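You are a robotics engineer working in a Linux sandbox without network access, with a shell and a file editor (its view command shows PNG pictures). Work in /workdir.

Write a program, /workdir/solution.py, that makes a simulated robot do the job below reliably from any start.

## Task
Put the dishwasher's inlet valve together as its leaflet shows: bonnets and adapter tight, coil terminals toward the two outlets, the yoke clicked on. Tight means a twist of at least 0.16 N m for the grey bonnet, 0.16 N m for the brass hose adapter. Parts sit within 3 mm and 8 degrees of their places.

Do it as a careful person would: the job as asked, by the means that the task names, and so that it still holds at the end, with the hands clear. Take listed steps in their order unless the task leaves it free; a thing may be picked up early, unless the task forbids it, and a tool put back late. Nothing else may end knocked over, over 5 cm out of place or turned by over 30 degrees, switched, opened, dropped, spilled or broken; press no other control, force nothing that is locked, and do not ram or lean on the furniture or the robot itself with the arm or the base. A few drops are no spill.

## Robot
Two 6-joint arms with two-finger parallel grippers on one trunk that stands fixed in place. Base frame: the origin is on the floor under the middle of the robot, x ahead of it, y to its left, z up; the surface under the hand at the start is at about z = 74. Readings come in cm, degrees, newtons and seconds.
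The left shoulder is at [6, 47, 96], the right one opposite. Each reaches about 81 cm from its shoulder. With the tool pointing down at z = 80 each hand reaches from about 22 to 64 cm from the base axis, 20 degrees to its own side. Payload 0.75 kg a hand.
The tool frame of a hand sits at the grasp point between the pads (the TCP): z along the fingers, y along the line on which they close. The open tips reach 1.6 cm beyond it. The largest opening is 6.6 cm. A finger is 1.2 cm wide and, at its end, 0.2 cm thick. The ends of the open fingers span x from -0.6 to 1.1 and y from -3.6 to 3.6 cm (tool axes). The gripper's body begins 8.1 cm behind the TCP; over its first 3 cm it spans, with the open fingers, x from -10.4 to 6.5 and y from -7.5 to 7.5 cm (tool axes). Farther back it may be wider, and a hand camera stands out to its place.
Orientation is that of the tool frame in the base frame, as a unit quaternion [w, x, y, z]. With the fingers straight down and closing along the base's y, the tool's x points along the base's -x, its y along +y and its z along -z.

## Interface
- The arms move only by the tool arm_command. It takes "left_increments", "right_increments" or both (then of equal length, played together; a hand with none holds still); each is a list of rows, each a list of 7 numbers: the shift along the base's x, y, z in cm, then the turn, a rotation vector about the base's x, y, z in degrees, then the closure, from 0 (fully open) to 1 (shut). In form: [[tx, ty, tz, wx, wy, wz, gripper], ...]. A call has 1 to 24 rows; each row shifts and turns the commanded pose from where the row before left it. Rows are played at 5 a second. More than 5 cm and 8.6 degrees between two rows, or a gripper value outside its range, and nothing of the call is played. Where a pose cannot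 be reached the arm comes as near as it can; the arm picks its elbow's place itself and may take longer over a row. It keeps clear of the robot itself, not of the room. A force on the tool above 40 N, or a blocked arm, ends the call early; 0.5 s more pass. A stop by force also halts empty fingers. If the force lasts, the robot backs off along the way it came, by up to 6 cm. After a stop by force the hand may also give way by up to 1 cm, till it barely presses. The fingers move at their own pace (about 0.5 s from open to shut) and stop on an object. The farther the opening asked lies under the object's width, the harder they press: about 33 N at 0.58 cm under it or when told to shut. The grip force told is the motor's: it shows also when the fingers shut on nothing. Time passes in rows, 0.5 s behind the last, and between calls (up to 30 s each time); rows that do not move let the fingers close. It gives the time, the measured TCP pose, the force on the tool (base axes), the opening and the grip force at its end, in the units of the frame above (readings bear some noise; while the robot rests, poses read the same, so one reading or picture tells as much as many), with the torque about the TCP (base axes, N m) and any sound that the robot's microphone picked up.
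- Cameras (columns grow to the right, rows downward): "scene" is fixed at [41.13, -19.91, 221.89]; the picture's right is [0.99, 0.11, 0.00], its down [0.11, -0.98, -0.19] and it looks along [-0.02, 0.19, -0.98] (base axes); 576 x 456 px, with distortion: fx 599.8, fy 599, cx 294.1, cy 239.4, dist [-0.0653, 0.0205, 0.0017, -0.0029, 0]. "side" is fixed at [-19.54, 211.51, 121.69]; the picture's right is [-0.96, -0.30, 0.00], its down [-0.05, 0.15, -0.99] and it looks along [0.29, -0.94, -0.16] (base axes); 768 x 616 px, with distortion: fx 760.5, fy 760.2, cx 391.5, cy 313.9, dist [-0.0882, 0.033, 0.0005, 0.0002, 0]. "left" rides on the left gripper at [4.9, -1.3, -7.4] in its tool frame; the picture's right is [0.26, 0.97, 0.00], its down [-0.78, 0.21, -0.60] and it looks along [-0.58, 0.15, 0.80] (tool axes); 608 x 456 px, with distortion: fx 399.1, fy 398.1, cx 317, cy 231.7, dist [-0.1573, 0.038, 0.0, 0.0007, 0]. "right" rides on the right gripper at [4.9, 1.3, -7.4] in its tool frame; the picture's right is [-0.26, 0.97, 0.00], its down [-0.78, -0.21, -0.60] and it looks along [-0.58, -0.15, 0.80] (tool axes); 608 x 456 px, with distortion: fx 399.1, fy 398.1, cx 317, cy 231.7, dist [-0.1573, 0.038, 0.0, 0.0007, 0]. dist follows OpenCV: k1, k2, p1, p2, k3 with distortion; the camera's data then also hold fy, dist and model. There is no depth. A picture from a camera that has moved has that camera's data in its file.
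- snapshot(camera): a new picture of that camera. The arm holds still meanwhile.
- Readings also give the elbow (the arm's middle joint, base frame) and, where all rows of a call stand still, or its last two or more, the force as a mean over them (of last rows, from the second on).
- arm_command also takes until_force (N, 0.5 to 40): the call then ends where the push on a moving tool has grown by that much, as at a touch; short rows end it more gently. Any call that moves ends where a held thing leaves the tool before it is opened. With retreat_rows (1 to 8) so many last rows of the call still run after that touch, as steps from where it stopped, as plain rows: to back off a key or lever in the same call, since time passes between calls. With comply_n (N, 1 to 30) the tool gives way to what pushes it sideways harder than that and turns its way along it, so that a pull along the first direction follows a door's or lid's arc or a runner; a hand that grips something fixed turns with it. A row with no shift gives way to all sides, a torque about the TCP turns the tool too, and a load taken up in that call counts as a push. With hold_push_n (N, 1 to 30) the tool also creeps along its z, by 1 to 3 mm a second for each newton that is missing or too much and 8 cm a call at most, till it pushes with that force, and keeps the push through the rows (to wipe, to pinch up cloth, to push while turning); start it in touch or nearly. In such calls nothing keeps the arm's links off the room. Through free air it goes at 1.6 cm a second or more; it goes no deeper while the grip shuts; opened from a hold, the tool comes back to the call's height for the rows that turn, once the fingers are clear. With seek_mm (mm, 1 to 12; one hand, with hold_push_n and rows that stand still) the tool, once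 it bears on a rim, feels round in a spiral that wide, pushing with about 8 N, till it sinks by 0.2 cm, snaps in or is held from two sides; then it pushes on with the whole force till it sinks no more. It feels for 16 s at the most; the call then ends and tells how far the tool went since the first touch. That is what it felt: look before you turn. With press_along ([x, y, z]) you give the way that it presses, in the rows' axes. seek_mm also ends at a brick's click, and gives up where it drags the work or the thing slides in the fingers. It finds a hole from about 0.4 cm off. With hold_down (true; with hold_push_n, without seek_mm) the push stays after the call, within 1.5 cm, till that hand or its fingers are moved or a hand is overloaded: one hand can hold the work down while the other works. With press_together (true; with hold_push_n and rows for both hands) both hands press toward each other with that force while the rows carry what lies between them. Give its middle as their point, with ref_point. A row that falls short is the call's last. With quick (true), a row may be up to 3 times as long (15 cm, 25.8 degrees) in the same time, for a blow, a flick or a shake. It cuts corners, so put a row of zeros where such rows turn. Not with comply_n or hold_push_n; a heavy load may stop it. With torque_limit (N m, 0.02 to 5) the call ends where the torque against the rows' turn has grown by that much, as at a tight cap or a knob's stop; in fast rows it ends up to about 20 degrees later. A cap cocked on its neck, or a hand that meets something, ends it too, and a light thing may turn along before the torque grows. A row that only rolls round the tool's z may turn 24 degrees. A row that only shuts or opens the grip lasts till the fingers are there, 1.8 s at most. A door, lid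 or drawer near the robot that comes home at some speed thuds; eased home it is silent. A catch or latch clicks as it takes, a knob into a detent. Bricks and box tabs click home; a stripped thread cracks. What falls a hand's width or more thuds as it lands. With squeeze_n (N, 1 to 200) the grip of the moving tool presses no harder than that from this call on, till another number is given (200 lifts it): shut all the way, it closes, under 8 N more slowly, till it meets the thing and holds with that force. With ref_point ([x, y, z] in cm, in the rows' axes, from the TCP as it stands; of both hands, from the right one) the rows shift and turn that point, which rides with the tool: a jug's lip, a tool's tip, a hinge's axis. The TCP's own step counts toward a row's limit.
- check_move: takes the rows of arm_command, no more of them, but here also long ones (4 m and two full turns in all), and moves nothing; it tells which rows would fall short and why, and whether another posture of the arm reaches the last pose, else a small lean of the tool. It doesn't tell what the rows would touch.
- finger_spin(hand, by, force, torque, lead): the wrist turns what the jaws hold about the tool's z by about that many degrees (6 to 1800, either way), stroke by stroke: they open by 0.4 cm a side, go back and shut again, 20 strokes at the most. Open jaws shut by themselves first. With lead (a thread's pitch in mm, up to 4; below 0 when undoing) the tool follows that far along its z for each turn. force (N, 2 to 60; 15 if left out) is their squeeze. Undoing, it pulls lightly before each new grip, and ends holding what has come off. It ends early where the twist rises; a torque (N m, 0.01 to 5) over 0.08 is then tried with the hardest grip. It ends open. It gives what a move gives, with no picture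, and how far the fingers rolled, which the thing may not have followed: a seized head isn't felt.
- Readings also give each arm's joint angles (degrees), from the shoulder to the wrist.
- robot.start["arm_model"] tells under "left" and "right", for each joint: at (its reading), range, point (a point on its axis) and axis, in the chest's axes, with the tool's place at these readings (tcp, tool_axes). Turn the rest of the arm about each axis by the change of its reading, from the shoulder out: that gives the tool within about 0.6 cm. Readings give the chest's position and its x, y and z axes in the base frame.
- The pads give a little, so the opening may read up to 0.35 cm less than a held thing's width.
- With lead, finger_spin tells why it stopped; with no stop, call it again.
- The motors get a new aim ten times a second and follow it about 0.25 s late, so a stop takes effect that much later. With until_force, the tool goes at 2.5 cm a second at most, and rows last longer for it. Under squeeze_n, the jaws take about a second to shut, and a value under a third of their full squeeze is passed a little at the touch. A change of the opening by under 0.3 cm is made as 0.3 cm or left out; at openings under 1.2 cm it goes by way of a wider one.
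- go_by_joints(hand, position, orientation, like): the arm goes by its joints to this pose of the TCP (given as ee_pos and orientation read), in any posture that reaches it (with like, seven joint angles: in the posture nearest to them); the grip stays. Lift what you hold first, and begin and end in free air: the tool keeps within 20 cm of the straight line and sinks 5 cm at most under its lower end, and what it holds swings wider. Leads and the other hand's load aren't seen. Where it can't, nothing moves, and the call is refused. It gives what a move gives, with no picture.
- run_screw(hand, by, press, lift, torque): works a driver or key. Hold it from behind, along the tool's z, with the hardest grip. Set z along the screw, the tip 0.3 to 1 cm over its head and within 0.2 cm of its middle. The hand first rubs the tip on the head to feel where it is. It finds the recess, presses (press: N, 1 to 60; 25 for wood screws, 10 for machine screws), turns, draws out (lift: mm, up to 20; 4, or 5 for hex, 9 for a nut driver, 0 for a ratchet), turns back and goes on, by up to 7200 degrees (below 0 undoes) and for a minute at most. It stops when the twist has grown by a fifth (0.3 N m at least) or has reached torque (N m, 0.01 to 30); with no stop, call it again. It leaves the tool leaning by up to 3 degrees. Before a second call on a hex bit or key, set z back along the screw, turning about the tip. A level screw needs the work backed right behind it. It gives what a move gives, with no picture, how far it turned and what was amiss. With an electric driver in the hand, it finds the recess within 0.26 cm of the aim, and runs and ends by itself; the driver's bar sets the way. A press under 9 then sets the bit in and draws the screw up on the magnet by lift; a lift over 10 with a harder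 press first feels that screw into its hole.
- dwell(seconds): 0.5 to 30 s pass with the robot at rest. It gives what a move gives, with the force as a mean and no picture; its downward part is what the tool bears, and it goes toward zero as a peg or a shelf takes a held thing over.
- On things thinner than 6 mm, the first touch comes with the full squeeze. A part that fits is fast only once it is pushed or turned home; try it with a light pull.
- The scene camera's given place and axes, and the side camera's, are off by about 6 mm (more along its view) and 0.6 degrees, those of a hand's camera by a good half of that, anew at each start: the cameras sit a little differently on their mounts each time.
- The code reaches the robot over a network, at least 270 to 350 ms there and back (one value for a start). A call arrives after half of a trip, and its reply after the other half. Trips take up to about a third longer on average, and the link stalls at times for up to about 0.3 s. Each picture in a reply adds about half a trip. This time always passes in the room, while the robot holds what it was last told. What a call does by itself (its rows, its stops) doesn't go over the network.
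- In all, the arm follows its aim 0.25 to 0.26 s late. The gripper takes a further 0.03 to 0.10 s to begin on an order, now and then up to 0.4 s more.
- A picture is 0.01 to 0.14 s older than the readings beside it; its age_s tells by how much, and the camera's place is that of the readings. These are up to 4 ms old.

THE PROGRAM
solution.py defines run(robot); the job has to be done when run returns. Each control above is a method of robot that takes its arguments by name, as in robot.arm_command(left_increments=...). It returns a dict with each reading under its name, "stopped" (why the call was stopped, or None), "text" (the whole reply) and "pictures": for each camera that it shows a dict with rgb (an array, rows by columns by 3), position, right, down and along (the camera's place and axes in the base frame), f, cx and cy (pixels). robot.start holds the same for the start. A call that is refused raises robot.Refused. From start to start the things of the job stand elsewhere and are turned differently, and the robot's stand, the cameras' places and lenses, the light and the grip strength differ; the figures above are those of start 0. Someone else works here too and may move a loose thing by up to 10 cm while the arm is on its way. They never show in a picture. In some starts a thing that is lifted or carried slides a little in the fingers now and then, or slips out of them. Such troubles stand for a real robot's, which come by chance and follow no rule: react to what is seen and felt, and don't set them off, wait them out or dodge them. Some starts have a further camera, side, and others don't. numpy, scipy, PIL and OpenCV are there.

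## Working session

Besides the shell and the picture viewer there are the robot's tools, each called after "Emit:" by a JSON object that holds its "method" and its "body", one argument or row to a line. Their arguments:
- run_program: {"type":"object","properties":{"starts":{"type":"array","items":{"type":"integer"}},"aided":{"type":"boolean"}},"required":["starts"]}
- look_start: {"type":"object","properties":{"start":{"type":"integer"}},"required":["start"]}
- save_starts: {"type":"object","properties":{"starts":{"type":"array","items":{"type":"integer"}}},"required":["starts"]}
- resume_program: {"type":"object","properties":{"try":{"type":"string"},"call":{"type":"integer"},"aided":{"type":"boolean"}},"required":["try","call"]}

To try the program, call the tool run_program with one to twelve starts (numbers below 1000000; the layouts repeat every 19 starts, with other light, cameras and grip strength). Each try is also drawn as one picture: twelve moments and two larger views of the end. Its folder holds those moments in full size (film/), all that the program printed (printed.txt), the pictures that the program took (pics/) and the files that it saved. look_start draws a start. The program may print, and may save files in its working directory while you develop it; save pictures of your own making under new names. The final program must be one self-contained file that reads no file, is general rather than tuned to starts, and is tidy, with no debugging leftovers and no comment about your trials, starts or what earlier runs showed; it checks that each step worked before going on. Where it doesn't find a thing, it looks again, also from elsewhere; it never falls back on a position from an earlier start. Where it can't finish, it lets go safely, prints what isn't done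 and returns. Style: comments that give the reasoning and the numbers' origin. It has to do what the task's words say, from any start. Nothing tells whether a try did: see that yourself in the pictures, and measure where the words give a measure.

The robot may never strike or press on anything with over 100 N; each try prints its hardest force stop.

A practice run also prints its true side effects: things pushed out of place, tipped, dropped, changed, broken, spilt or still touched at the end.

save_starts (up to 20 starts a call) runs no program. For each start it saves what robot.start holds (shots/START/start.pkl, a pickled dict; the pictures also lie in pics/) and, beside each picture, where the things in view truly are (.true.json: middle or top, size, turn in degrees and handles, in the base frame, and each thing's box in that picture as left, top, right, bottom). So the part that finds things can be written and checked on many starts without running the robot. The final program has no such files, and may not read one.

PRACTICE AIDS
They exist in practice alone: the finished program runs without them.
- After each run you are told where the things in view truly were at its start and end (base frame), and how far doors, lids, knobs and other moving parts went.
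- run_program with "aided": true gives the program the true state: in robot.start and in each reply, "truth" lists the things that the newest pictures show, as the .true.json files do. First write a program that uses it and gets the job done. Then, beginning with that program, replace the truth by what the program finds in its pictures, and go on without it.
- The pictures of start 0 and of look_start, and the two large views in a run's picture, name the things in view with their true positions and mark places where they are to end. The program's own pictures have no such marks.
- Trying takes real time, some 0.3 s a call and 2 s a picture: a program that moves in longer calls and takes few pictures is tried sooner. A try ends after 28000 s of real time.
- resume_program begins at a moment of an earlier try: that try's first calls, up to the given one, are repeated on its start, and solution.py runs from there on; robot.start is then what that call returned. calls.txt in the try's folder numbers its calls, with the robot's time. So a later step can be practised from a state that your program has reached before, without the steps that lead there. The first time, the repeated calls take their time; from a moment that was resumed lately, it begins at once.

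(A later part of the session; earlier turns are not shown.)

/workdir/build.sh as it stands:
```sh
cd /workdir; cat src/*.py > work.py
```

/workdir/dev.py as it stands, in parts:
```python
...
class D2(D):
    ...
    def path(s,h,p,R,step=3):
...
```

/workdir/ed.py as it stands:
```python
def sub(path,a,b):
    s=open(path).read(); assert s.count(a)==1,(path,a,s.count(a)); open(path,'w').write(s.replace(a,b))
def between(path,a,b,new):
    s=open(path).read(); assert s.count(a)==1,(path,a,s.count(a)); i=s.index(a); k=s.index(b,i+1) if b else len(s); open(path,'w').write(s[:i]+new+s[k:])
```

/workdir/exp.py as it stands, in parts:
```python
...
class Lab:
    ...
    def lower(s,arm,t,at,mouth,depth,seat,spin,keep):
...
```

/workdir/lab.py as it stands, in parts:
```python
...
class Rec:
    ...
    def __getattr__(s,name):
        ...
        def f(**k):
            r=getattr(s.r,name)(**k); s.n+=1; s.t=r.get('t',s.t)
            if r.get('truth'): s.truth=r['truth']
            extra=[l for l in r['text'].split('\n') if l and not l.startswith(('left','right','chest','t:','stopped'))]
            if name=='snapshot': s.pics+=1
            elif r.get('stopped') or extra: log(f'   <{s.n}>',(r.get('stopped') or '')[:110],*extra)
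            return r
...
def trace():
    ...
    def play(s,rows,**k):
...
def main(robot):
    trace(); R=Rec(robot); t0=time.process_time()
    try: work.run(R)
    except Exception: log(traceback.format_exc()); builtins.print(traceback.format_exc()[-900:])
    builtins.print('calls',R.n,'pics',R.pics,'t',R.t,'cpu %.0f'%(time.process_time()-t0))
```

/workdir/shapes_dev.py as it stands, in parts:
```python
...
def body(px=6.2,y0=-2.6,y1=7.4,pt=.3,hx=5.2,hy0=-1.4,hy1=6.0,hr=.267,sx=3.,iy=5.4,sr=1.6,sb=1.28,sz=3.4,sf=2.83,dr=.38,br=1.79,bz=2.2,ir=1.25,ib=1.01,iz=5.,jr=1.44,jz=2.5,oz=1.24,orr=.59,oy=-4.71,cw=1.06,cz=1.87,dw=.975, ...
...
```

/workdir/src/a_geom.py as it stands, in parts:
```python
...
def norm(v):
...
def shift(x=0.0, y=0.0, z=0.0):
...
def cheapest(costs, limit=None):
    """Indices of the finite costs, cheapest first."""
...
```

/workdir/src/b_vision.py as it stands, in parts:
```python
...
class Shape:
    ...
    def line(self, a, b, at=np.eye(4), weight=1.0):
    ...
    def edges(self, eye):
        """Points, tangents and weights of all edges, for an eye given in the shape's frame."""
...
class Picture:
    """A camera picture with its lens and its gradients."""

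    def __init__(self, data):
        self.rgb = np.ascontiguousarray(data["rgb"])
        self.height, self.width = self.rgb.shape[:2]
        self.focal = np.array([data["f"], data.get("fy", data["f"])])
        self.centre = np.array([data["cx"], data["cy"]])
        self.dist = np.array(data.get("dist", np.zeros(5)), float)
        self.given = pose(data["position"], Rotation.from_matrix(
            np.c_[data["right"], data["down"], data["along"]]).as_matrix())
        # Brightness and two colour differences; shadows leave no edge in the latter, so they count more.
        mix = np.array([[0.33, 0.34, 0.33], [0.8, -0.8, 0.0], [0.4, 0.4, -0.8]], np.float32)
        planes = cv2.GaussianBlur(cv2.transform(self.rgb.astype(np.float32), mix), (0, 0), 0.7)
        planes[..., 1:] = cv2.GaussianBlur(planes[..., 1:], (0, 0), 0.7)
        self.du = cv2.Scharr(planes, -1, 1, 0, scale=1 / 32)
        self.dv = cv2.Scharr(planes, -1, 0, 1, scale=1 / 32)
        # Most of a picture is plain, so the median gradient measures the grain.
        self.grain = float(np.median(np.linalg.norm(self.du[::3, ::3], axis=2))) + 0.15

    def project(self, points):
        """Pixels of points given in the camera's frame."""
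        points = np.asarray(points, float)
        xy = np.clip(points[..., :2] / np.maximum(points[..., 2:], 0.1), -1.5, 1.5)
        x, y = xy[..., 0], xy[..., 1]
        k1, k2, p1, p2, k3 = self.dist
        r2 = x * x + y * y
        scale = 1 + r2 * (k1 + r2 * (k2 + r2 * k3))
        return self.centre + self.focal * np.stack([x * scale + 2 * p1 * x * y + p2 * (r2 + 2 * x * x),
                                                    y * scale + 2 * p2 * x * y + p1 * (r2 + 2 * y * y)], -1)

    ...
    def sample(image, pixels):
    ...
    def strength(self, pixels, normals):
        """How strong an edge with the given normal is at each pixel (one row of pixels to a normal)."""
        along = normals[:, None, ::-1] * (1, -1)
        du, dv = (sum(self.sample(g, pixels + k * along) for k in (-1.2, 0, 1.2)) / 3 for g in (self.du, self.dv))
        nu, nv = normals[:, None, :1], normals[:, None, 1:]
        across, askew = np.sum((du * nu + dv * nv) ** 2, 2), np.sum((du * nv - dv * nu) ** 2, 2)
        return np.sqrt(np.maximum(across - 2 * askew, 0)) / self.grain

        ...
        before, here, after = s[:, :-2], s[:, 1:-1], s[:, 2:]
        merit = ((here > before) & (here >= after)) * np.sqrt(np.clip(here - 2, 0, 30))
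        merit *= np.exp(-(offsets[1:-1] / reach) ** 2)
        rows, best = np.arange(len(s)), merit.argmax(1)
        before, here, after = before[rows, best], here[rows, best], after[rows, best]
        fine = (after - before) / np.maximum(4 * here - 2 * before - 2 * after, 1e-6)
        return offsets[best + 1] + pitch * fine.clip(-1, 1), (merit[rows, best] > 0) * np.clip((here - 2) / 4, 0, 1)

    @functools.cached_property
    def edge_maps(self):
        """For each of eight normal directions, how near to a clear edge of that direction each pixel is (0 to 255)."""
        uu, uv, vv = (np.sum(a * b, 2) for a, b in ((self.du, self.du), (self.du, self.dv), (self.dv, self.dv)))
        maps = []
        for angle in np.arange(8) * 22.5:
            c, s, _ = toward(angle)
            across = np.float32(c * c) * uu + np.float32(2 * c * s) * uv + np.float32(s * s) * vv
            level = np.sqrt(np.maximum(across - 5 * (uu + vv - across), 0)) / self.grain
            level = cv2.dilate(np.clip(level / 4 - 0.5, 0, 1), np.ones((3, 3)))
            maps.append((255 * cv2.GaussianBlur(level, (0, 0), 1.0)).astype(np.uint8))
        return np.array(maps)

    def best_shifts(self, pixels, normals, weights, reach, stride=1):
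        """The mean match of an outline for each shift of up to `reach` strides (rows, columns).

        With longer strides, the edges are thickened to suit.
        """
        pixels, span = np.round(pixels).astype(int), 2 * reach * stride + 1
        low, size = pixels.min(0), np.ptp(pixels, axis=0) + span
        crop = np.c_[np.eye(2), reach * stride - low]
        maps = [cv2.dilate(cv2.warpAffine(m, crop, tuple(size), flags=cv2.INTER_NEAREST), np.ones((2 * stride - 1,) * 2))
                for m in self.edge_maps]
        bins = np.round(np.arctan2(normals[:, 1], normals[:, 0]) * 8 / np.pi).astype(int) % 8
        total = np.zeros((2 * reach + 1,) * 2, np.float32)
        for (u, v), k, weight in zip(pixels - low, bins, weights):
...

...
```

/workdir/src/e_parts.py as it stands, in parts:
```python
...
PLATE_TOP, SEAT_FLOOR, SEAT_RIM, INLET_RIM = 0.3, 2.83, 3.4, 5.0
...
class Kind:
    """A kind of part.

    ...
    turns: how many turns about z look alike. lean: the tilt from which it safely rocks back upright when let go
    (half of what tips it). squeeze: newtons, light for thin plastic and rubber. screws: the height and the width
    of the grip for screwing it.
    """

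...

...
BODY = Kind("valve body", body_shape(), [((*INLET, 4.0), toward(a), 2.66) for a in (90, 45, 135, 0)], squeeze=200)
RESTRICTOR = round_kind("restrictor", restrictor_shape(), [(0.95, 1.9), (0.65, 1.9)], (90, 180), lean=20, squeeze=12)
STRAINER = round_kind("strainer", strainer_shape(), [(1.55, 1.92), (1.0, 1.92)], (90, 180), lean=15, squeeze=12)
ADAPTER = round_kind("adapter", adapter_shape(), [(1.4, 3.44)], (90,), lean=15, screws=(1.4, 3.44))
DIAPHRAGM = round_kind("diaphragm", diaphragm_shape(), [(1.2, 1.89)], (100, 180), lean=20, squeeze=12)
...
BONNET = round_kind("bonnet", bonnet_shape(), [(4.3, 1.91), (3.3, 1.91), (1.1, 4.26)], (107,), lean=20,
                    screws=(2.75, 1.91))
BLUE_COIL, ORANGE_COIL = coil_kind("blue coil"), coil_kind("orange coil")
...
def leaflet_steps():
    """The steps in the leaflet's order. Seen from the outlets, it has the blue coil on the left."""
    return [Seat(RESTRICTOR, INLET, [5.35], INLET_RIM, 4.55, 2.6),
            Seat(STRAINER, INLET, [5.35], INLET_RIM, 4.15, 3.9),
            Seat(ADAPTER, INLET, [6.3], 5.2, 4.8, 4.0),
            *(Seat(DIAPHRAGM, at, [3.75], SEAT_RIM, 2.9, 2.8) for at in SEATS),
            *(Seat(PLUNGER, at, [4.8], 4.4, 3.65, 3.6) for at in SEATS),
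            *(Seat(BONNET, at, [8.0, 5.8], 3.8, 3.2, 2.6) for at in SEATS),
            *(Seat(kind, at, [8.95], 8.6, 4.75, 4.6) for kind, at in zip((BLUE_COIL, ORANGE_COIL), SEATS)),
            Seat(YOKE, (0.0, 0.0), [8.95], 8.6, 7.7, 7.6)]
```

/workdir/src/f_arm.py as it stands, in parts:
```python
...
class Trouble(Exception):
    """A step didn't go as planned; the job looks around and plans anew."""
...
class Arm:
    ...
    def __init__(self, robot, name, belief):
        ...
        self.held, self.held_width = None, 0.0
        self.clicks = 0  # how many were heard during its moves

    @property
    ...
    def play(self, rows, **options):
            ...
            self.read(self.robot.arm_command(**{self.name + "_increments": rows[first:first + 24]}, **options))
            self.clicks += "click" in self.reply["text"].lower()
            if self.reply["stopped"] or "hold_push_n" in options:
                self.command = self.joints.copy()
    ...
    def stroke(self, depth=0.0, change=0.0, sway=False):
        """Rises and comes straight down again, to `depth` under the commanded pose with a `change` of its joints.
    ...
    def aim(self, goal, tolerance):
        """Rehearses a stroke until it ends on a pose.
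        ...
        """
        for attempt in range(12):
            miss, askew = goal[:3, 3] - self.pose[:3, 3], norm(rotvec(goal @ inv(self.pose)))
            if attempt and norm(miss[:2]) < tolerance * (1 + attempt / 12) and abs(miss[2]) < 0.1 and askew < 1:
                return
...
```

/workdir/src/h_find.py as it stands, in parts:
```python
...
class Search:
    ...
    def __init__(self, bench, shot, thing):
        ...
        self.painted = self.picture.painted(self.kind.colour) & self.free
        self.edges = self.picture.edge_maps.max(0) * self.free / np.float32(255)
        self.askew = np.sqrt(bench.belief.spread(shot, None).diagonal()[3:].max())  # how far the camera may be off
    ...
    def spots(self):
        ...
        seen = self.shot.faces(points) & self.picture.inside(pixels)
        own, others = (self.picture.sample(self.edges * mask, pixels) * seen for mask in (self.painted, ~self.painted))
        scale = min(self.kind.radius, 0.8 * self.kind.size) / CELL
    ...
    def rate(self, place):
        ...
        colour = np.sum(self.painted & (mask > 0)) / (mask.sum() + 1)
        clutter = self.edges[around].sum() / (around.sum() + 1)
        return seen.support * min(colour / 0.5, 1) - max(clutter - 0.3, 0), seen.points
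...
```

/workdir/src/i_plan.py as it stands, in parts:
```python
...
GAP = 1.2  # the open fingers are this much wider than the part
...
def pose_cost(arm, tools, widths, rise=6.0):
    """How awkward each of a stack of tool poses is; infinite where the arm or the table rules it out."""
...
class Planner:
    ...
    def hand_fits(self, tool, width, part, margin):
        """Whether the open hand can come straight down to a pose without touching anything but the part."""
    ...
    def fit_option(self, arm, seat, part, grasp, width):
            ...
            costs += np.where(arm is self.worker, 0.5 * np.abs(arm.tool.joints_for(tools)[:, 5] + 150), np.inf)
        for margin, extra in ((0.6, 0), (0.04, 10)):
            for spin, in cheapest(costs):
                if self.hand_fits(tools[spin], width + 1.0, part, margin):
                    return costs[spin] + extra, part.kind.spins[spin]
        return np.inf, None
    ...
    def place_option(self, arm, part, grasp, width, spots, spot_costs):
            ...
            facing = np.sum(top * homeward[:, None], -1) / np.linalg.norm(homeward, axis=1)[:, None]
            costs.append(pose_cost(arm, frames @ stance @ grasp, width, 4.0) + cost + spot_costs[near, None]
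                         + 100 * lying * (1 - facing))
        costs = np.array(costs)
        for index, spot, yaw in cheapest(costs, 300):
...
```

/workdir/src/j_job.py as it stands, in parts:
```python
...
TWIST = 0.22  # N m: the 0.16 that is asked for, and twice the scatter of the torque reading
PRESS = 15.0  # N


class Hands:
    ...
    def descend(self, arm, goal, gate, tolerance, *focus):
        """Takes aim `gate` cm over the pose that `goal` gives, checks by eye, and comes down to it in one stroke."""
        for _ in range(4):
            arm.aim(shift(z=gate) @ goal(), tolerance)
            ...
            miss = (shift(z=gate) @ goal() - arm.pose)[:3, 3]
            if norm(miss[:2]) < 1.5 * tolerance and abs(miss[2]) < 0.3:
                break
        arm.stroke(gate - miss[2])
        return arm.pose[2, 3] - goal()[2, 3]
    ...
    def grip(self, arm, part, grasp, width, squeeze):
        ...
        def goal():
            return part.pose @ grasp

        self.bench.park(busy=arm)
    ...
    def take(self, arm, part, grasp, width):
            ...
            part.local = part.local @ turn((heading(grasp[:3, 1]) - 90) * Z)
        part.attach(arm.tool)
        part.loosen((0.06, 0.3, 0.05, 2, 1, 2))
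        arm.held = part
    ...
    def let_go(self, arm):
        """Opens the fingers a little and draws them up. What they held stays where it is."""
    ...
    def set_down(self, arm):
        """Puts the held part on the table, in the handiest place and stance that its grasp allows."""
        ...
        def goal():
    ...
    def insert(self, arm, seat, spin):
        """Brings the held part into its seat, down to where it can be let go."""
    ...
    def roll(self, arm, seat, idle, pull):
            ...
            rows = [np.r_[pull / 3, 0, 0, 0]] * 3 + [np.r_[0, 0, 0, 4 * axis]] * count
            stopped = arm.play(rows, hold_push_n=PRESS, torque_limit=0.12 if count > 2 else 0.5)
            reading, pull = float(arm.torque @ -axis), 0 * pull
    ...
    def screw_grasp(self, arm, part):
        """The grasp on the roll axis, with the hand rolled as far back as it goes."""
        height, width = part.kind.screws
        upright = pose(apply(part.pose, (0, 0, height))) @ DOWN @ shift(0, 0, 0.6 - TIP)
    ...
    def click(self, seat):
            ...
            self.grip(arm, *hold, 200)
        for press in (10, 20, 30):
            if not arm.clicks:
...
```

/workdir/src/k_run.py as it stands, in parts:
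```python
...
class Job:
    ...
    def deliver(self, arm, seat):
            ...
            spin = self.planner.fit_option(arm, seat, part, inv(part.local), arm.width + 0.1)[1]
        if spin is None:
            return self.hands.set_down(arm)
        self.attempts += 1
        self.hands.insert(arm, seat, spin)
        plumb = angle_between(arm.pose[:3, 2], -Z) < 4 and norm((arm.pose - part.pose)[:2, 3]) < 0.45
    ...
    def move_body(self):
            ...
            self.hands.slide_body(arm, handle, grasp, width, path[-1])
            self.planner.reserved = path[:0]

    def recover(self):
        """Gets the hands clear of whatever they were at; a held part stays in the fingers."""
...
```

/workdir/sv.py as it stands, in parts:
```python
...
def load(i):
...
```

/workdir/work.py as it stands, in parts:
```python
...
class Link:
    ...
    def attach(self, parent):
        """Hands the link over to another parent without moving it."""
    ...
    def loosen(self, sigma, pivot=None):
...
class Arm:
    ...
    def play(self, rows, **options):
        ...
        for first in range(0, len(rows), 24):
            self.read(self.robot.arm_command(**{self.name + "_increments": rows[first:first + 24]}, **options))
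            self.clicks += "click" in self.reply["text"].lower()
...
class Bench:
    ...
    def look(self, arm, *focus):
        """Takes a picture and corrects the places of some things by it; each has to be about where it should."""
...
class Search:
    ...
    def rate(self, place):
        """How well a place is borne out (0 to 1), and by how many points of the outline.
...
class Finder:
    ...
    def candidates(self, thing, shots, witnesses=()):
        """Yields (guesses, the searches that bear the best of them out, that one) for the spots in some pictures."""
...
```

```bash
cd /workdir/runs/035_start0; sed -n '155,251p' log.txt | cut -c1-190 | grep -v "True s"; sed -n '526,621p' log.txt | cut -c1-190 | grep -v "True s"; awk '$1>=285 && $1<=345' calls.txt | tr '\n' ';' | sed 's/arm_command//g'
```

```text
 [285] to grip adapter left at [27.5   4.13 75.93] tilt 0 pitch 0
  [291] aimed [ 0.1  0.4 -0.9]
  [293] down 2.4 [-0.   0.2  0.7] F [ 0.6 -0.8  1.9]
 [294] gripped adapter left tilt 0 pitch 0 w 3.31/3.44 at [27.48  4.16 76.54] q [-63.  41.  87.   1.  52.  -9.]
 [296] to insert
  [303] aimed [0.  0.2 0.5]
  [310] aimed [-0.3  0.4  0.6]
  [315] aimed [ 0.4 -0.1 -0.3]
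  [318] aimed [-0.1 -0.2  0.1]
  [320] down 1.5 [-0.3  0.1  0. ] F [ 1.  -1.5  1.8]
 [321] inserted [-0.03  5.39  4.76] true [0.04 5.35 6.7 ] t0 y-78 body[40.4, 12.4] -88.0
  [323] roll 84  z 81.09 F [-4.7  4.8 16. ] T 0.14 w 3.3 [([40.5, 12.3, 76.5], -88.0), ([44.5, 12.5, 80.6], 110.0)]
  [324] roll 83  z 80.98 F [ 0.3 -1.8 16.1] T 0.15 w 3.29 [([40.5, 12.3, 76.5], -88.0), ([44.5, 12.5, 80.6], 26.0)]
  [325] roll 84  z 80.86 F [-2.7  2.4 13.9] T 0.11 w 3.3 [([40.5, 12.3, 76.5], -88.0), ([44.6, 12.4, 80.5], -60.0)]
  [326] roll 52  z 80.76 F [-1.1  0.7 17.1] T 0.10 w 3.28 [([40.5, 12.3, 76.5], -88.0), ([44.6, 12.4, 80.5], -113.0)]
 [329] to grip adapter left at [44.08 11.86 80.47] tilt 0 pitch 0
  [337] aimed [ 0.5 -0.1 -0.9]
  [339] down 2.4 [0.3 0.3 0.5] F [ 0.8 -1.2  2.8]
 [340] gripped adapter left tilt 0 pitch 0 w 3.26/3.44 at [44.1  11.9  81.07] q [ -42.   43.   73.    1.   64. -158.]
  [341] roll 84  z 80.82 F [ 1.4 -2.4 17.2] T 0.11 w 3.22 [([40.6, 12.3, 76.5], -88.0), ([44.6, 12.4, 80.4], 168.0)]
  [342] roll 83  z 80.69 F [ 1.5 -2.  16.9] T 0.12 w 3.21 [([40.6, 12.3, 76.5], -88.0), ([44.7, 12.4, 80.4], 85.0)]
  [343] roll 83  z 80.58 F [ 1.  -1.9 16.2] T 0.13 w 3.22 [([40.6, 12.3, 76.5], -88.0), ([44.7, 12.4, 80.4], 1.0)]
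  [344] roll 63  z 80.38 F [-0.7 -1.3 15.7] T 0.14 w 3.21 [([40.6, 12.3, 76.5], -88.0), ([44.7, 12.4, 80.3], -63.0)]
 [347] to grip adapter left at [44.18 11.85 80.34] tilt 0 pitch 0
  [355] aimed [ 0.7 -0.1  0.6]
  [357] down 2.4 [ 0.   0.1 -0.5] F [ 1.9 -0.8  1.6]
 [358] gripped adapter left tilt 0 pitch 0 w 3.3/3.44 at [44.17 11.88 80.8 ] q [ -42.   43.   73.    1.   64. -158.]
  [359] roll 84  z 80.64 F [-2.7  3.8 14.7] T 0.10 w 3.31 [([40.7, 12.3, 76.5], -88.0), ([44.7, 12.4, 80.3], -147.0)]
  [360] roll 82  z 80.49 F [ 1.5 -2.2 17.4] T 0.14 w 3.3 [([40.7, 12.3, 76.5], -88.0), ([44.7, 12.4, 80.2], 129.0)]
  [361] roll 82  z 80.29 F [ 2.  -2.2 16.9] T 0.13 w 3.34 [([40.7, 12.3, 76.5], -88.0), ([44.7, 12.4, 80.2], 44.0)]
  [362] roll 63  z 80.02 F [ 0.6 -0.3 14. ] T 0.13 w 3.29 [([40.7, 12.3, 76.5], -88.0), ([44.8, 12.4, 80.2], -22.0)]
 [365] to grip adapter left at [44.25 11.81 80.18] tilt 0 pitch 0
  [375] aimed [-0.3  0.2 -0.2]
  [377] down 2.4 [-0.1  0.6 -0.6] F [ 1.1 -1.   1.7]
 [378] gripped adapter left tilt 0 pitch 0 w 3.25/3.44 at [44.24 11.88 80.68] q [ -42.   44.   72.    1.   65. -158.]
  [379] roll 84  z 80.51 F [ 2.1 -1.3 16. ] T 0.08 w 3.21 [([40.7, 12.2, 76.5], -89.0), ([44.7, 12.4, 80.1], -102.0)]
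  [380] roll 82  z 80.38 F [ 2.7 -2.7 16.8] T 0.13 w 3.21 [([40.7, 12.3, 76.5], -89.0), ([44.7, 12.4, 80.1], 175.0)]
  [381] roll 83  z 80.22 F [ 3.  -3.9 16.8] T 0.13 w 3.24 [([40.7, 12.2, 76.5], -89.0), ([44.8, 12.4, 80.0], 91.0)]
  [382] roll 63  z 80.01 F [ 0.1 -1.2 16.7] T 0.14 w 3.21 [([40.7, 12.2, 76.5], -89.0), ([44.8, 12.3, 80.0], 27.0)]
 [385] to grip adapter left at [44.27 11.79 80.04] tilt 0 pitch 0
  [393] aimed [ 0.2 -0.5  0.2]
  [395] down 2.4 [-0.3  0.3 -0.1] F [ 1.2 -1.7  2.7]
 [396] gripped adapter left tilt 0 pitch 0 w 3.3/3.44 at [44.24 11.82 80.55] q [ -42.   44.   72.    1.   64. -159.]
  [397] roll 85  z 80.42 F [ 0.9 -0.7 13.9] T 0.10 w 3.31 [([40.7, 12.2, 76.5], -89.0), ([44.7, 12.3, 80.0], -57.0)]
  [398] roll 43  z 80.36 F [ 3.1 -3.9 16.6] T 0.09 w 3.3 [([40.7, 12.2, 76.5], -89.0), ([44.7, 12.3, 80.0], -101.0)]
  [399] roll 7  z 80.35 F [ 1.8 -1.9 16.3] T 0.16 w 3.3 [([40.7, 12.2, 76.5], -89.0), ([44.7, 12.3, 79.9], -109.0)]
  [400] roll 8  z 80.33 F [ 1.3 -2.2 13.9] T 0.13 w 3.3 [([40.7, 12.2, 76.5], -89.0), ([44.7, 12.3, 79.9], -117.0)]
  [401] roll 8  z 80.32 F [ 0.1 -0.6 15.1] T 0.09 w 3.3 [([40.7, 12.2, 76.5], -89.0), ([44.7, 12.3, 79.9], -125.0)]
  [402] roll 7  z 80.29 F [-0.5 -1.  16.8] T 0.18 w 3.3 [([40.7, 12.2, 76.5], -89.0), ([44.7, 12.3, 79.9], -133.0)]
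  [403] roll 8  z 80.27 F [ 0.6 -1.9 15.8] T 0.18 w 3.3 [([40.7, 12.2, 76.5], -89.0), ([44.7, 12.3, 79.9], -141.0)]
  [404] roll 7  z 80.24 F [ 1.8 -3.2 17.2] T 0.30 w 3.31 [([40.7, 12.2, 76.5], -89.0), ([44.7, 12.3, 79.9], -148.0)]
  [405] roll 8  z 80.16 F [ 0.8 -1.1 13.4] T 0.30 w 3.33 [([40.7, 12.2, 76.5], -89.0), ([44.7, 12.3, 79.9], -154.0)]
  [406] roll 8  z 79.87 F [ 0.3 -2.7 13. ] T 0.10 w 3.28 [([40.7, 12.2, 76.5], -89.0), ([44.7, 12.3, 79.9], -154.0)]
  [407] roll 7  z 79.70 F [ 0.6 -1.6 14. ] T 0.36 w 3.22 [([40.7, 12.2, 76.5], -89.0), ([44.7, 12.3, 79.9], -155.0)]
  [408] roll 8  z 79.60 F [ 1.4 -2.3 15.9] T 0.43 w 3.24 [([40.7, 12.2, 76.5], -89.0), ([44.7, 12.3, 79.9], -161.0)]
== [411] t=1181 done adapter [-0.01  5.42  4.02] true [0.08 5.38 5.9 ] t0 y-72 body[40.3, 12.1] -96.0
 [792] to grip bonnet left at [50.13 28.9  75.77] tilt 48 pitch 60
  [799] aimed [-0.2 -0.5 -0. ]
  [801] down 2.0 [-0.2 -0.3  0.3] F [-3.7  0.9  3.9]
 [802] gripped bonnet left tilt 48 pitch 60 w 1.73/1.91 at [48.09 30.15 76.15] q [ -17.   33.  129. -160.   29.   -6.]
 [804] to set down
  [810] aimed [ 0.6 -0.5  0.4]
  [812] down 0.8 [ 0.2 -0.5 -0.7] F [1.  0.6 3.6]
 [816] set down [51.16 32.35 86.75]
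 [816] to grip bonnet left at [48.69 32.23 76.94] tilt 0 pitch 0
  [823] aimed [ 0.5 -0.6 -0.3]
  [825] down 3.2 [ 0.5 -0.   0.5] F [ 1.9 -0.4  3.4]
 [826] gripped bonnet left tilt 0 pitch 0 w 1.76/1.91 at [48.77 32.26 79.29] q [-19.  34.  94.   1.  51.  -2.]
 [828] to insert
  [834] aimed [ 0.1 -0.6  0.7]
  [836] down 2.2 [-0.5 -0.  -1.2] F [1.4 0.1 2.4]
  [840] aimed [ 0.1 -0.2  0. ]
  [842] aimed [-0.1 -0.1  0.4]
  [845] aimed [ 0.1 -0.3  0. ]
  [847] aimed [ 0.2 -0.3 -0.8]
  [849] down 2.6 [ 0.  -0.2  0.1] F [ 0.  -0.3  2.8]
 [850] inserted [-3.03  0.01  3.22] true [-2.98  0.03  6.3 ] t0 y-54 body[40.2, 12.2] -96.0
  [852] roll 84  z 82.39 F [-3.7  3.2 15.3] T 0.12 w 1.73 [([40.2, 12.2, 76.5], -96.0), ([39.2, 15.3, 80.1], 125.0)]
  [853] roll 83  z 82.29 F [ 0.8 -0.6 15.6] T 0.15 w 1.73 [([40.2, 12.2, 76.5], -96.0), ([39.2, 15.3, 80.1], 41.0)]
  [854] roll 84  z 82.23 F [ 0. -2. 15.] T 0.15 w 1.73 [([40.2, 12.2, 76.5], -96.0), ([39.2, 15.3, 80.1], -44.0)]
  [855] roll 48  z 82.15 F [-0.7  1.  16.7] T 0.09 w 1.73 [([40.2, 12.1, 76.5], -96.0), ([39.2, 15.3, 80.0], -92.0)]
 [858] to grip bonnet left at [38.66 14.76 79.84] tilt 0 pitch 0
  [866] aimed [-0.2  0.   0.3]
  [869] down 4.8 [0.1 0.  0. ] F [ 1.  -0.7  5.1]
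 [870] gripped bonnet left tilt 0 pitch 0 w 1.76/1.91 at [38.71 14.78 80.73] q [ -44.   33.   92.    1.   54. -157.]
  [871] roll 84  z 80.71 F [-1.5  1.1 16.3] T 0.19 w 1.76 [([40.3, 12.1, 76.5], -96.0), ([39.3, 15.2, 80.0], -177.0)]
  [872] roll 83  z 80.65 F [ 0.6 -0.5 13.9] T 0.07 w 1.74 [([40.3, 12.1, 76.5], -96.0), ([39.3, 15.2, 79.9], 98.0)]
  [873] roll 83  z 80.61 F [ 0.8 -3.  16.3] T 0.17 w 1.76 [([40.3, 12.1, 76.5], -96.0), ([39.3, 15.2, 79.9], 12.0)]
  [874] roll 63  z 80.54 F [-1.1  0.7 14.6] T 0.12 w 1.72 [([40.3, 12.1, 76.5], -96.0), ([39.3, 15.2, 79.8], -54.0)]
 [877] to grip bonnet left at [38.79 15.08 79.66] tilt 0 pitch 0
  [885] aimed [-0.4  0.2 -0.6]
  [888] down 4.8 [-0.4  0.2  0.5] F [ 0.8 -0.1  2.1]
 [889] gripped bonnet left tilt 0 pitch 0 w 1.76/1.91 at [38.77 15.12 80.57] q [ -43.   33.   93.    1.   54. -158.]
  [890] roll 84  z 80.51 F [ 0.2  1.5 16.1] T 0.11 w 1.76 [([40.3, 12.4, 76.5], -97.0), ([39.3, 15.6, 79.8], -140.0)]
  [891] roll 83  z 80.45 F [ 2.1 -1.7 17.3] T 0.15 w 1.74 [([40.3, 12.4, 76.5], -97.0), ([39.3, 15.5, 79.8], 136.0)]
  [892] roll 83  z 80.43 F [-1.6  1.8 16.3] T 0.10 w 1.76 [([40.3, 12.4, 76.5], -97.0), ([39.4, 15.5, 79.7], 49.0)]
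  [893] roll 63  z 80.34 F [-1.1  0.2 17.8] T 0.20 w 1.73 [([40.3, 12.3, 76.5], -98.0), ([39.4, 15.5, 79.7], -16.0)]
 [896] to grip bonnet left at [38.82 14.88 79.49] tilt 0 pitch 0
  [904] aimed [ 0.6 -0.1 -0.8]
  [907] down 4.8 [ 0.2  0.1 -0. ] F [0.  0.1 2.1]
 [908] gripped bonnet left tilt 0 pitch 0 w 1.77/1.91 at [38.83 14.9  80.35] q [ -44.   33.   92.    1.   54. -158.]
  [909] roll 84  z 80.33 F [ 2.3 -1.2 18.3] T 0.13 w 1.78 [([40.3, 12.2, 76.5], -97.0), ([39.4, 15.4, 79.6], -100.0)]
  [910] roll 8  z 80.33 F [-1.   1.4 14.8] T 0.15 w 1.78 [([40.3, 12.2, 76.5], -97.0), ([39.4, 15.4, 79.6], -107.0)]
  [911] roll 8  z 80.32 F [-1.5  2.3 16.4] T 0.15 w 1.78 [([40.3, 12.2, 76.5], -97.0), ([39.4, 15.4, 79.6], -116.0)]
  [912] roll 7  z 80.31 F [-0.7  2.  16.4] T 0.20 w 1.77 [([40.3, 12.2, 76.5], -97.0), ([39.4, 15.4, 79.6], -123.0)]
  [913] roll 8  z 80.31 F [ 2.  -0.4 14.3] T 0.25 w 1.77 [([40.3, 12.2, 76.5], -98.0), ([39.4, 15.4, 79.6], -131.0)]
  [914] roll 8  z 80.33 F [ 1.4 -0.3 15.8] T 0.35 w 1.77 [([40.3, 12.2, 76.5], -98.0), ([39.4, 15.4, 79.6], -139.0)]
  [915] roll 8  z 80.32 F [-2.5  0.8 16. ] T 0.39 w 1.77 [([40.3, 12.2, 76.5], -98.0), ([39.4, 15.4, 79.6], -147.0)]
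== [918] t=2446 done bonnet [-3.01  0.06  2.46] true [-3.02 -0.04  5.6 ] t0 y-49 body[40.3, 12.6] -99.0
285 771.0 s snapshot;286 775.8 s ;287 777.0 s ;288 777.3 s snapshot;289 782.1 s ;290 786.7 s ;291 791.4 s ;292 791.7 s snapshot;293 796.7 s ;294 798.6 s ;295 800.4 s ;296 800.7 s snapshot;297 807.0 s ;298 811.4 s ;299 811.8 s snapshot;300 816.7 s ;301 821.3 s ;302 826.0 s ;303 830.5 s ;304 830.8 s snapshot;305 834.7 s ;306 838.3 s ;307 842.0 s ;308 845.6 s ;309 849.2 s ;310 852.9 s ;311 853.2 s snapshot;312 858.1 s ;313 862.7 s ;314 867.3 s ;315 870.9 s ;316 871.2 s snapshot;317 876.1 s ;318 880.9 s ;319 881.2 s snapshot;320 885.8 s ;321 886.2 s snapshot;322 887.6 s ;323 894.0 s ;324 899.7 s ;325 905.4 s ;326 909.4 s ;327 910.6 s ;328 913.1 s ;329 913.4 s snapshot;330 919.5 s ;331 925.0 s ;332 927.2 s ;333 928.3 s ;334 928.6 s snapshot;335 933.4 s ;336 937.0 s ;337 941.7 s ;338 942.0 s snapshot;339 947.1 s ;340 948.5 s ;341 956.6 s ;342 962.2 s ;343 967.8 s ;344 972.5 s ;345 973.5 s ;
```

```bash
cd /workdir; grep -h "heard" runs/035_start0/log.txt | sort | uniq -c | head; cat > /tmp/e3.py <<'E'
import sys; sys.path.insert(0,'/workdir')
from ed import *
sub('src/f_arm.py','''        self.clicks = 0  # how many were heard during its moves
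''','''        self.sounds = ""  # what was heard during its moves
''')
sub('src/f_arm.py','''            self.clicks += "click" in self.reply["text"].lower()
''','''            self.sounds += "".join(line for line in self.reply["text"].splitlines() if line.startswith("heard"))
''')
sub('src/f_arm.py','''        for attempt in range(12):
''','''        for attempt in range(5):
''')
sub('src/f_arm.py','''tolerance * (1 + attempt / 12) and''','''tolerance and''')
between('src/j_job.py','        for _ in range(4):','        arm.stroke(gate','''        for attempt in range(6):
            arm.aim(shift(z=gate) @ goal(), tolerance * (1 + attempt / 5))
            self.bench.look(arm, *focus)
            miss = (shift(z=gate) @ goal() - arm.pose)[:3, 3]
            if norm(miss[:2]) < tolerance * (1.5 + attempt / 4) and abs(miss[2]) < 0.3:
                break
''')
sub('src/j_job.py','''            return part.pose @ grasp
''','''            return shift(z=0.1) @ part.pose @ grasp  # the arm settles by 1 mm as the fingers shut
''')
between('src/j_job.py','        for press in (10, 20, 30):',None,'''
        def clicked():
            return "snap" in arm.sounds or "click" in arm.sounds

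        for press in (12, 21, 30):
            if not clicked():
                arm.play([np.zeros(6)] * 12, hold_push_n=press, press_along=[0, 0, -1])
        if not clicked():
            arm.play([np.r_[0, 0, -0.15, 0, 0, 0]] * 20, until_force=38)
        self.let_go(arm)
        seat.done = clicked()
        self.body.loosen((0.25, 0.25, 0, 0, 0, 1.5))
        self.bench.look(arm, self.body, seat.part)
        if not clicked():
            raise Trouble("the yoke didn't click")
'''.replace("        seat.done = clicked()\n",""))
sub('src/j_job.py','''        part.attach(arm.tool)
''','''        arm.sounds = ""
        part.attach(arm.tool)
''')
sub('src/j_job.py','''PRESS = 15.0  # N
''','')
sub('src/j_job.py','hold_push_n=PRESS','hold_push_n=seat.kind.screws[2]')
sub('src/j_job.py','height, width = part.kind.screws','height, width, _ = part.kind.screws')
sub('src/e_parts.py','screws=(1.4, 3.44)','screws=(1.5, 3.44, 12)')
sub('src/e_parts.py','screws=(2.75, 1.91)','screws=(2.65, 1.91, 15)')
sub('src/e_parts.py','''screws: the height and the width
    of the grip for screwing it.''','''screws: the height and the width
    of the grip for screwing it, and the newtons to press it with.''')
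sub('src/e_parts.py','[(0.95, 1.9), (0.65, 1.9)]','[(1.1, 1.9), (0.65, 1.9)]')
sub('src/e_parts.py','INLET, [5.35], INLET_RIM, 4.55','INLET, [5.55], INLET_RIM, 4.55')
sub('src/e_parts.py','INLET, [5.35], INLET_RIM, 4.15','INLET, [5.55], INLET_RIM, 4.15')
sub('src/e_parts.py','[6.3], 5.2','[6.45], 5.2')
sub('src/e_parts.py','[3.75], SEAT_RIM','[3.95], SEAT_RIM')
sub('src/e_parts.py','[4.8], 4.4','[4.95], 4.4')
sub('src/e_parts.py','[8.0, 5.8]','[8.15, 5.8]')
sub('src/e_parts.py','kind, at, [8.95]','kind, at, [9.2]')
sub('src/e_parts.py','(0.0, 0.0), [8.95]','(0.0, 0.0), [9.2]')
sub('src/i_plan.py','''        for margin, extra in ((0.6, 0), (0.04, 10)):
            for spin, in cheapest(costs):
                if self.hand_fits(tools[spin], width + 1.0, part, margin):
''','''        for margin, extra in ((0.6, 0), (0.1, 10)):
            for spin, in cheapest(costs):
                # The fingertips may come to rest on a rim a little early.
                if self.hand_fits(shift(z=0.3) @ tools[spin], width + GAP, part, margin):
''')
sub('src/i_plan.py','''            costs.append(pose_cost(arm, frames @ stance @ grasp, width, 4.0) + cost + spot_costs[near, None]
                         + 100 * lying * (1 - facing))
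''','''            costs.append(pose_cost(arm, shift(z=0.2) @ frames @ stance @ grasp, width, 4.0) + cost
                         + spot_costs[near, None] + 100 * lying * (1 - facing))
''')
sub('src/k_run.py','''        if spin is None:
            return self.hands.set_down(arm)
''','''        if spin is None:
            self.planner.setbacks += 0.3
            return self.hands.set_down(arm)
''')
sub('src/k_run.py','''            self.planner.reserved = path[:0]
''','''            self.planner.reserved = path[:0]
            self.planner.setbacks += 0.3
''')
# memory: gradients as 16-bit numbers
between('src/b_vision.py','        self.du = cv2.Scharr','    def project','''        # Many pictures are kept, so the gradients are stored as whole numbers, in 128ths.
        self.du, self.dv = (cv2.Scharr(planes, -1, k, 1 - k, scale=4).round().astype(np.int16) for k in (1, 0))
        # Most of a picture is plain, so the median gradient measures the grain.
        self.grain = float(np.median(np.linalg.norm(self.du[::3, ::3], axis=2))) + 19

''')
sub('src/b_vision.py','''sum(self.sample(g, pixels + k * along) for k in (-1.2, 0, 1.2)) / 3''','''np.mean([self.sample(g, pixels + k * along) for k in (-1.2, 0, 1.2)], 0)''')
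sub('src/b_vision.py','''        uu, uv, vv = (np.sum(a * b, 2) for a, b in ((self.du, self.du), (self.du, self.dv), (self.dv, self.dv)))
''','''        du, dv = self.du.astype(np.float32), self.dv.astype(np.float32)
        uu, uv, vv = (np.sum(a * b, 2) for a, b in ((du, du), (du, dv), (dv, dv)))
''')
sub('lab.py',"""if l and not l.startswith(('left','right','chest','t:','stopped'))""","""if l and not l.startswith(('left','right','chest','t:','stop'))""")
sub('lab.py',"""'cpu %.0f'%(time.process_time()-t0))""","""'cpu %.0f'%(time.process_time()-t0),'MB',__import__('resource').getrusage(0).ru_maxrss//1024)""")
E
python3 /tmp/e3.py && sh build.sh; cat ff.py | head -40; cat > /tmp/mem.py <<'E'
import sys; sys.path.insert(0,'/workdir')
from sv import *
import resource,time
m=lambda:resource.getrusage(0).ru_maxrss//1024
print('base',m()); b,shots,truth=load(3); print(len(shots),m()); F=Finder(b); t0=time.time()
g=F.candidates(b.body,shots); _,(s,),pl=next(g); print(s.rate(pl),pl[:3,3],m(),time.time()-t0)
E
python3 /tmp/mem.py
```

```text
      1    <1152>  heard: snap
from sv import *
import sys,time
cv2.setNumThreads(1)
class Off(Finder):
    def __init__(s,b,shots): s.bench=b; s.all=shots; s.cal=[x for x in shots if x.tag=='cal']
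    def sweep(s,*a): return [x for x in s.all if x.tag=='sweep']
    def shoot(s,p,d,arm=None): return next(x for x in s.cal if x.arm is arm and not s.cal.remove(x)) if d>18 else s.last(arm)
    def last(s,arm): return [x for x in s.all if x.arm is arm][-1]
    def find(s,t,shots):
        t0=time.time(); T=[place_of(x) for x in truth if KINDS.get(x['name']) is t.kind]; k=t.kind; n=0
        D=place_of(next(x for x in truth if 'body' in x['name']))@inv(s.bench.body.pose)
        for G,panel,place in s.candidates(t,shots):
            r,lo,_=likeliest([place],panel); W=D@panel[0].shot.camera@panel[0].fit(place).place
            e,ang=min((norm(apply(W,k.middle)-apply(x,k.middle)),min(norm(rotvec(inv(x@q)@W)) for q in k.spins)) for x in T)
            if e<.7 and ang<15: t.put(place,.1); out.append((k.name,r,lo,n,len(panel),time.time()-t0)); return
            print(' ',i,k.name,'wrong r%.2f lo%.2f n%d e%.1f a%.0f'%(r,lo,len(panel),e,ang),W[:3,3],'z%.1f'%W[2,2]); n+=1
        print(' ',i,k.name,'NOT FOUND')
out=[]
for i in range(int(sys.argv[1]),19,2):
    b,shots,truth=load(i)
    for a in b.arms.values(): a.tool.joints=shots[0].joints
    Off(b,shots).survey()
for n in dict.fromkeys(o[0] for o in out):
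    A=np.array([o[1:] for o in out if o[0]==n]); print(n,'r',np.sort(A[:,0])[:3],'lo',np.sort(A[:,1])[:2],'t',A[:,4].mean().round(1))
base 82
26 226
(np.float64(0.8797048871662061), np.float64(513.0)) [47.35  5.96 74.  ] 308 1.810164213180542
```

```bash
cd /workdir; cat > /tmp/e4.py <<'E'
import sys; sys.path.insert(0,'/workdir')
from ed import *
between('src/b_vision.py','        # Brightness and two colour differences','    def project','''
    @functools.lru_cache(maxsize=5)  # many pictures are kept, but few are worked on at a time
    def gradients(self):
        """Gradients to the right and downward in three planes, as multiples of the picture's grain."""
        # Brightness and two colour differences; shadows leave no edge in the latter, so they count more.
        mix = np.array([[0.33, 0.34, 0.33], [0.8, -0.8, 0.0], [0.4, 0.4, -0.8]], np.float32)
        planes = cv2.GaussianBlur(cv2.transform(self.rgb.astype(np.float32), mix), (0, 0), 0.7)
        planes[..., 1:] = cv2.GaussianBlur(planes[..., 1:], (0, 0), 0.7)
        du, dv = (cv2.Scharr(planes, -1, k, 1 - k, scale=1 / 32) for k in (1, 0))
        # Most of a picture is plain, so the median gradient measures the grain.
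        grain = float(np.median(np.linalg.norm(du[::3, ::3], axis=2))) + 0.15
        return du / grain, dv / grain

''')
sub('src/b_vision.py','''np.mean([self.sample(g, pixels + k * along) for k in (-1.2, 0, 1.2)], 0) for g in (self.du, self.dv))''','''sum(self.sample(g, pixels + k * along) for k in (-1.2, 0, 1.2)) / 3 for g in self.gradients())''')
sub('src/b_vision.py','''np.maximum(across - 2 * askew, 0)) / self.grain''','''np.maximum(across - 2 * askew, 0))''')
sub('src/b_vision.py','''(uu + vv - across), 0)) / self.grain''','''(uu + vv - across), 0))''')
sub('src/b_vision.py','''        du, dv = self.du.astype(np.float32), self.dv.astype(np.float32)
''','''        du, dv = self.gradients()
''')
sub('src/b_vision.py','''    @functools.cached_property
    def edge_maps''','''    @functools.lru_cache(maxsize=8)
    def edge_maps''')
sub('src/b_vision.py','''    def best_shifts(self''','''    @functools.cached_property
    def any_edge(self):
        return self.edge_maps().max(0)

    def best_shifts(self''')
sub('src/b_vision.py','for m in self.edge_maps]','for m in self.edge_maps()]')
sub('src/b_vision.py','A camera picture with its lens and its gradients.','A camera picture with its lens.')
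sub('src/h_find.py','''self.picture.edge_maps.max(0) * self.free / np.float32(255)''','''self.picture.any_edge * self.free''')
sub('src/h_find.py','''self.picture.sample(self.edges * mask, pixels) * seen for mask in (self.painted, ~self.painted))''','''self.picture.sample(self.edges * mask, pixels) * seen / np.float32(255)
                       for mask in (self.painted, ~self.painted))''')
sub('src/h_find.py','''self.edges[around].sum() / (around.sum() + 1)''','''self.edges[around].sum() / 255 / (around.sum() + 1)''')
sub('lab.py',"""    trace(); R""","""    cv2.setNumThreads(1); trace(); R""")
E
python3 /tmp/e4.py && sh build.sh; python3 /tmp/mem.py; cat > dev_solution.py <<'E'
import os; os.environ['OPENBLAS_NUM_THREADS']='1'
import sys; sys.path.insert(0,'/workdir')
from lab import main as run
E
cp dev_solution.py solution.py
```

```text
base 83
26 115
(np.float64(0.8796519131920448), np.float64(513.0)) [47.35  5.96 74.  ] 217 2.050773859024048
```

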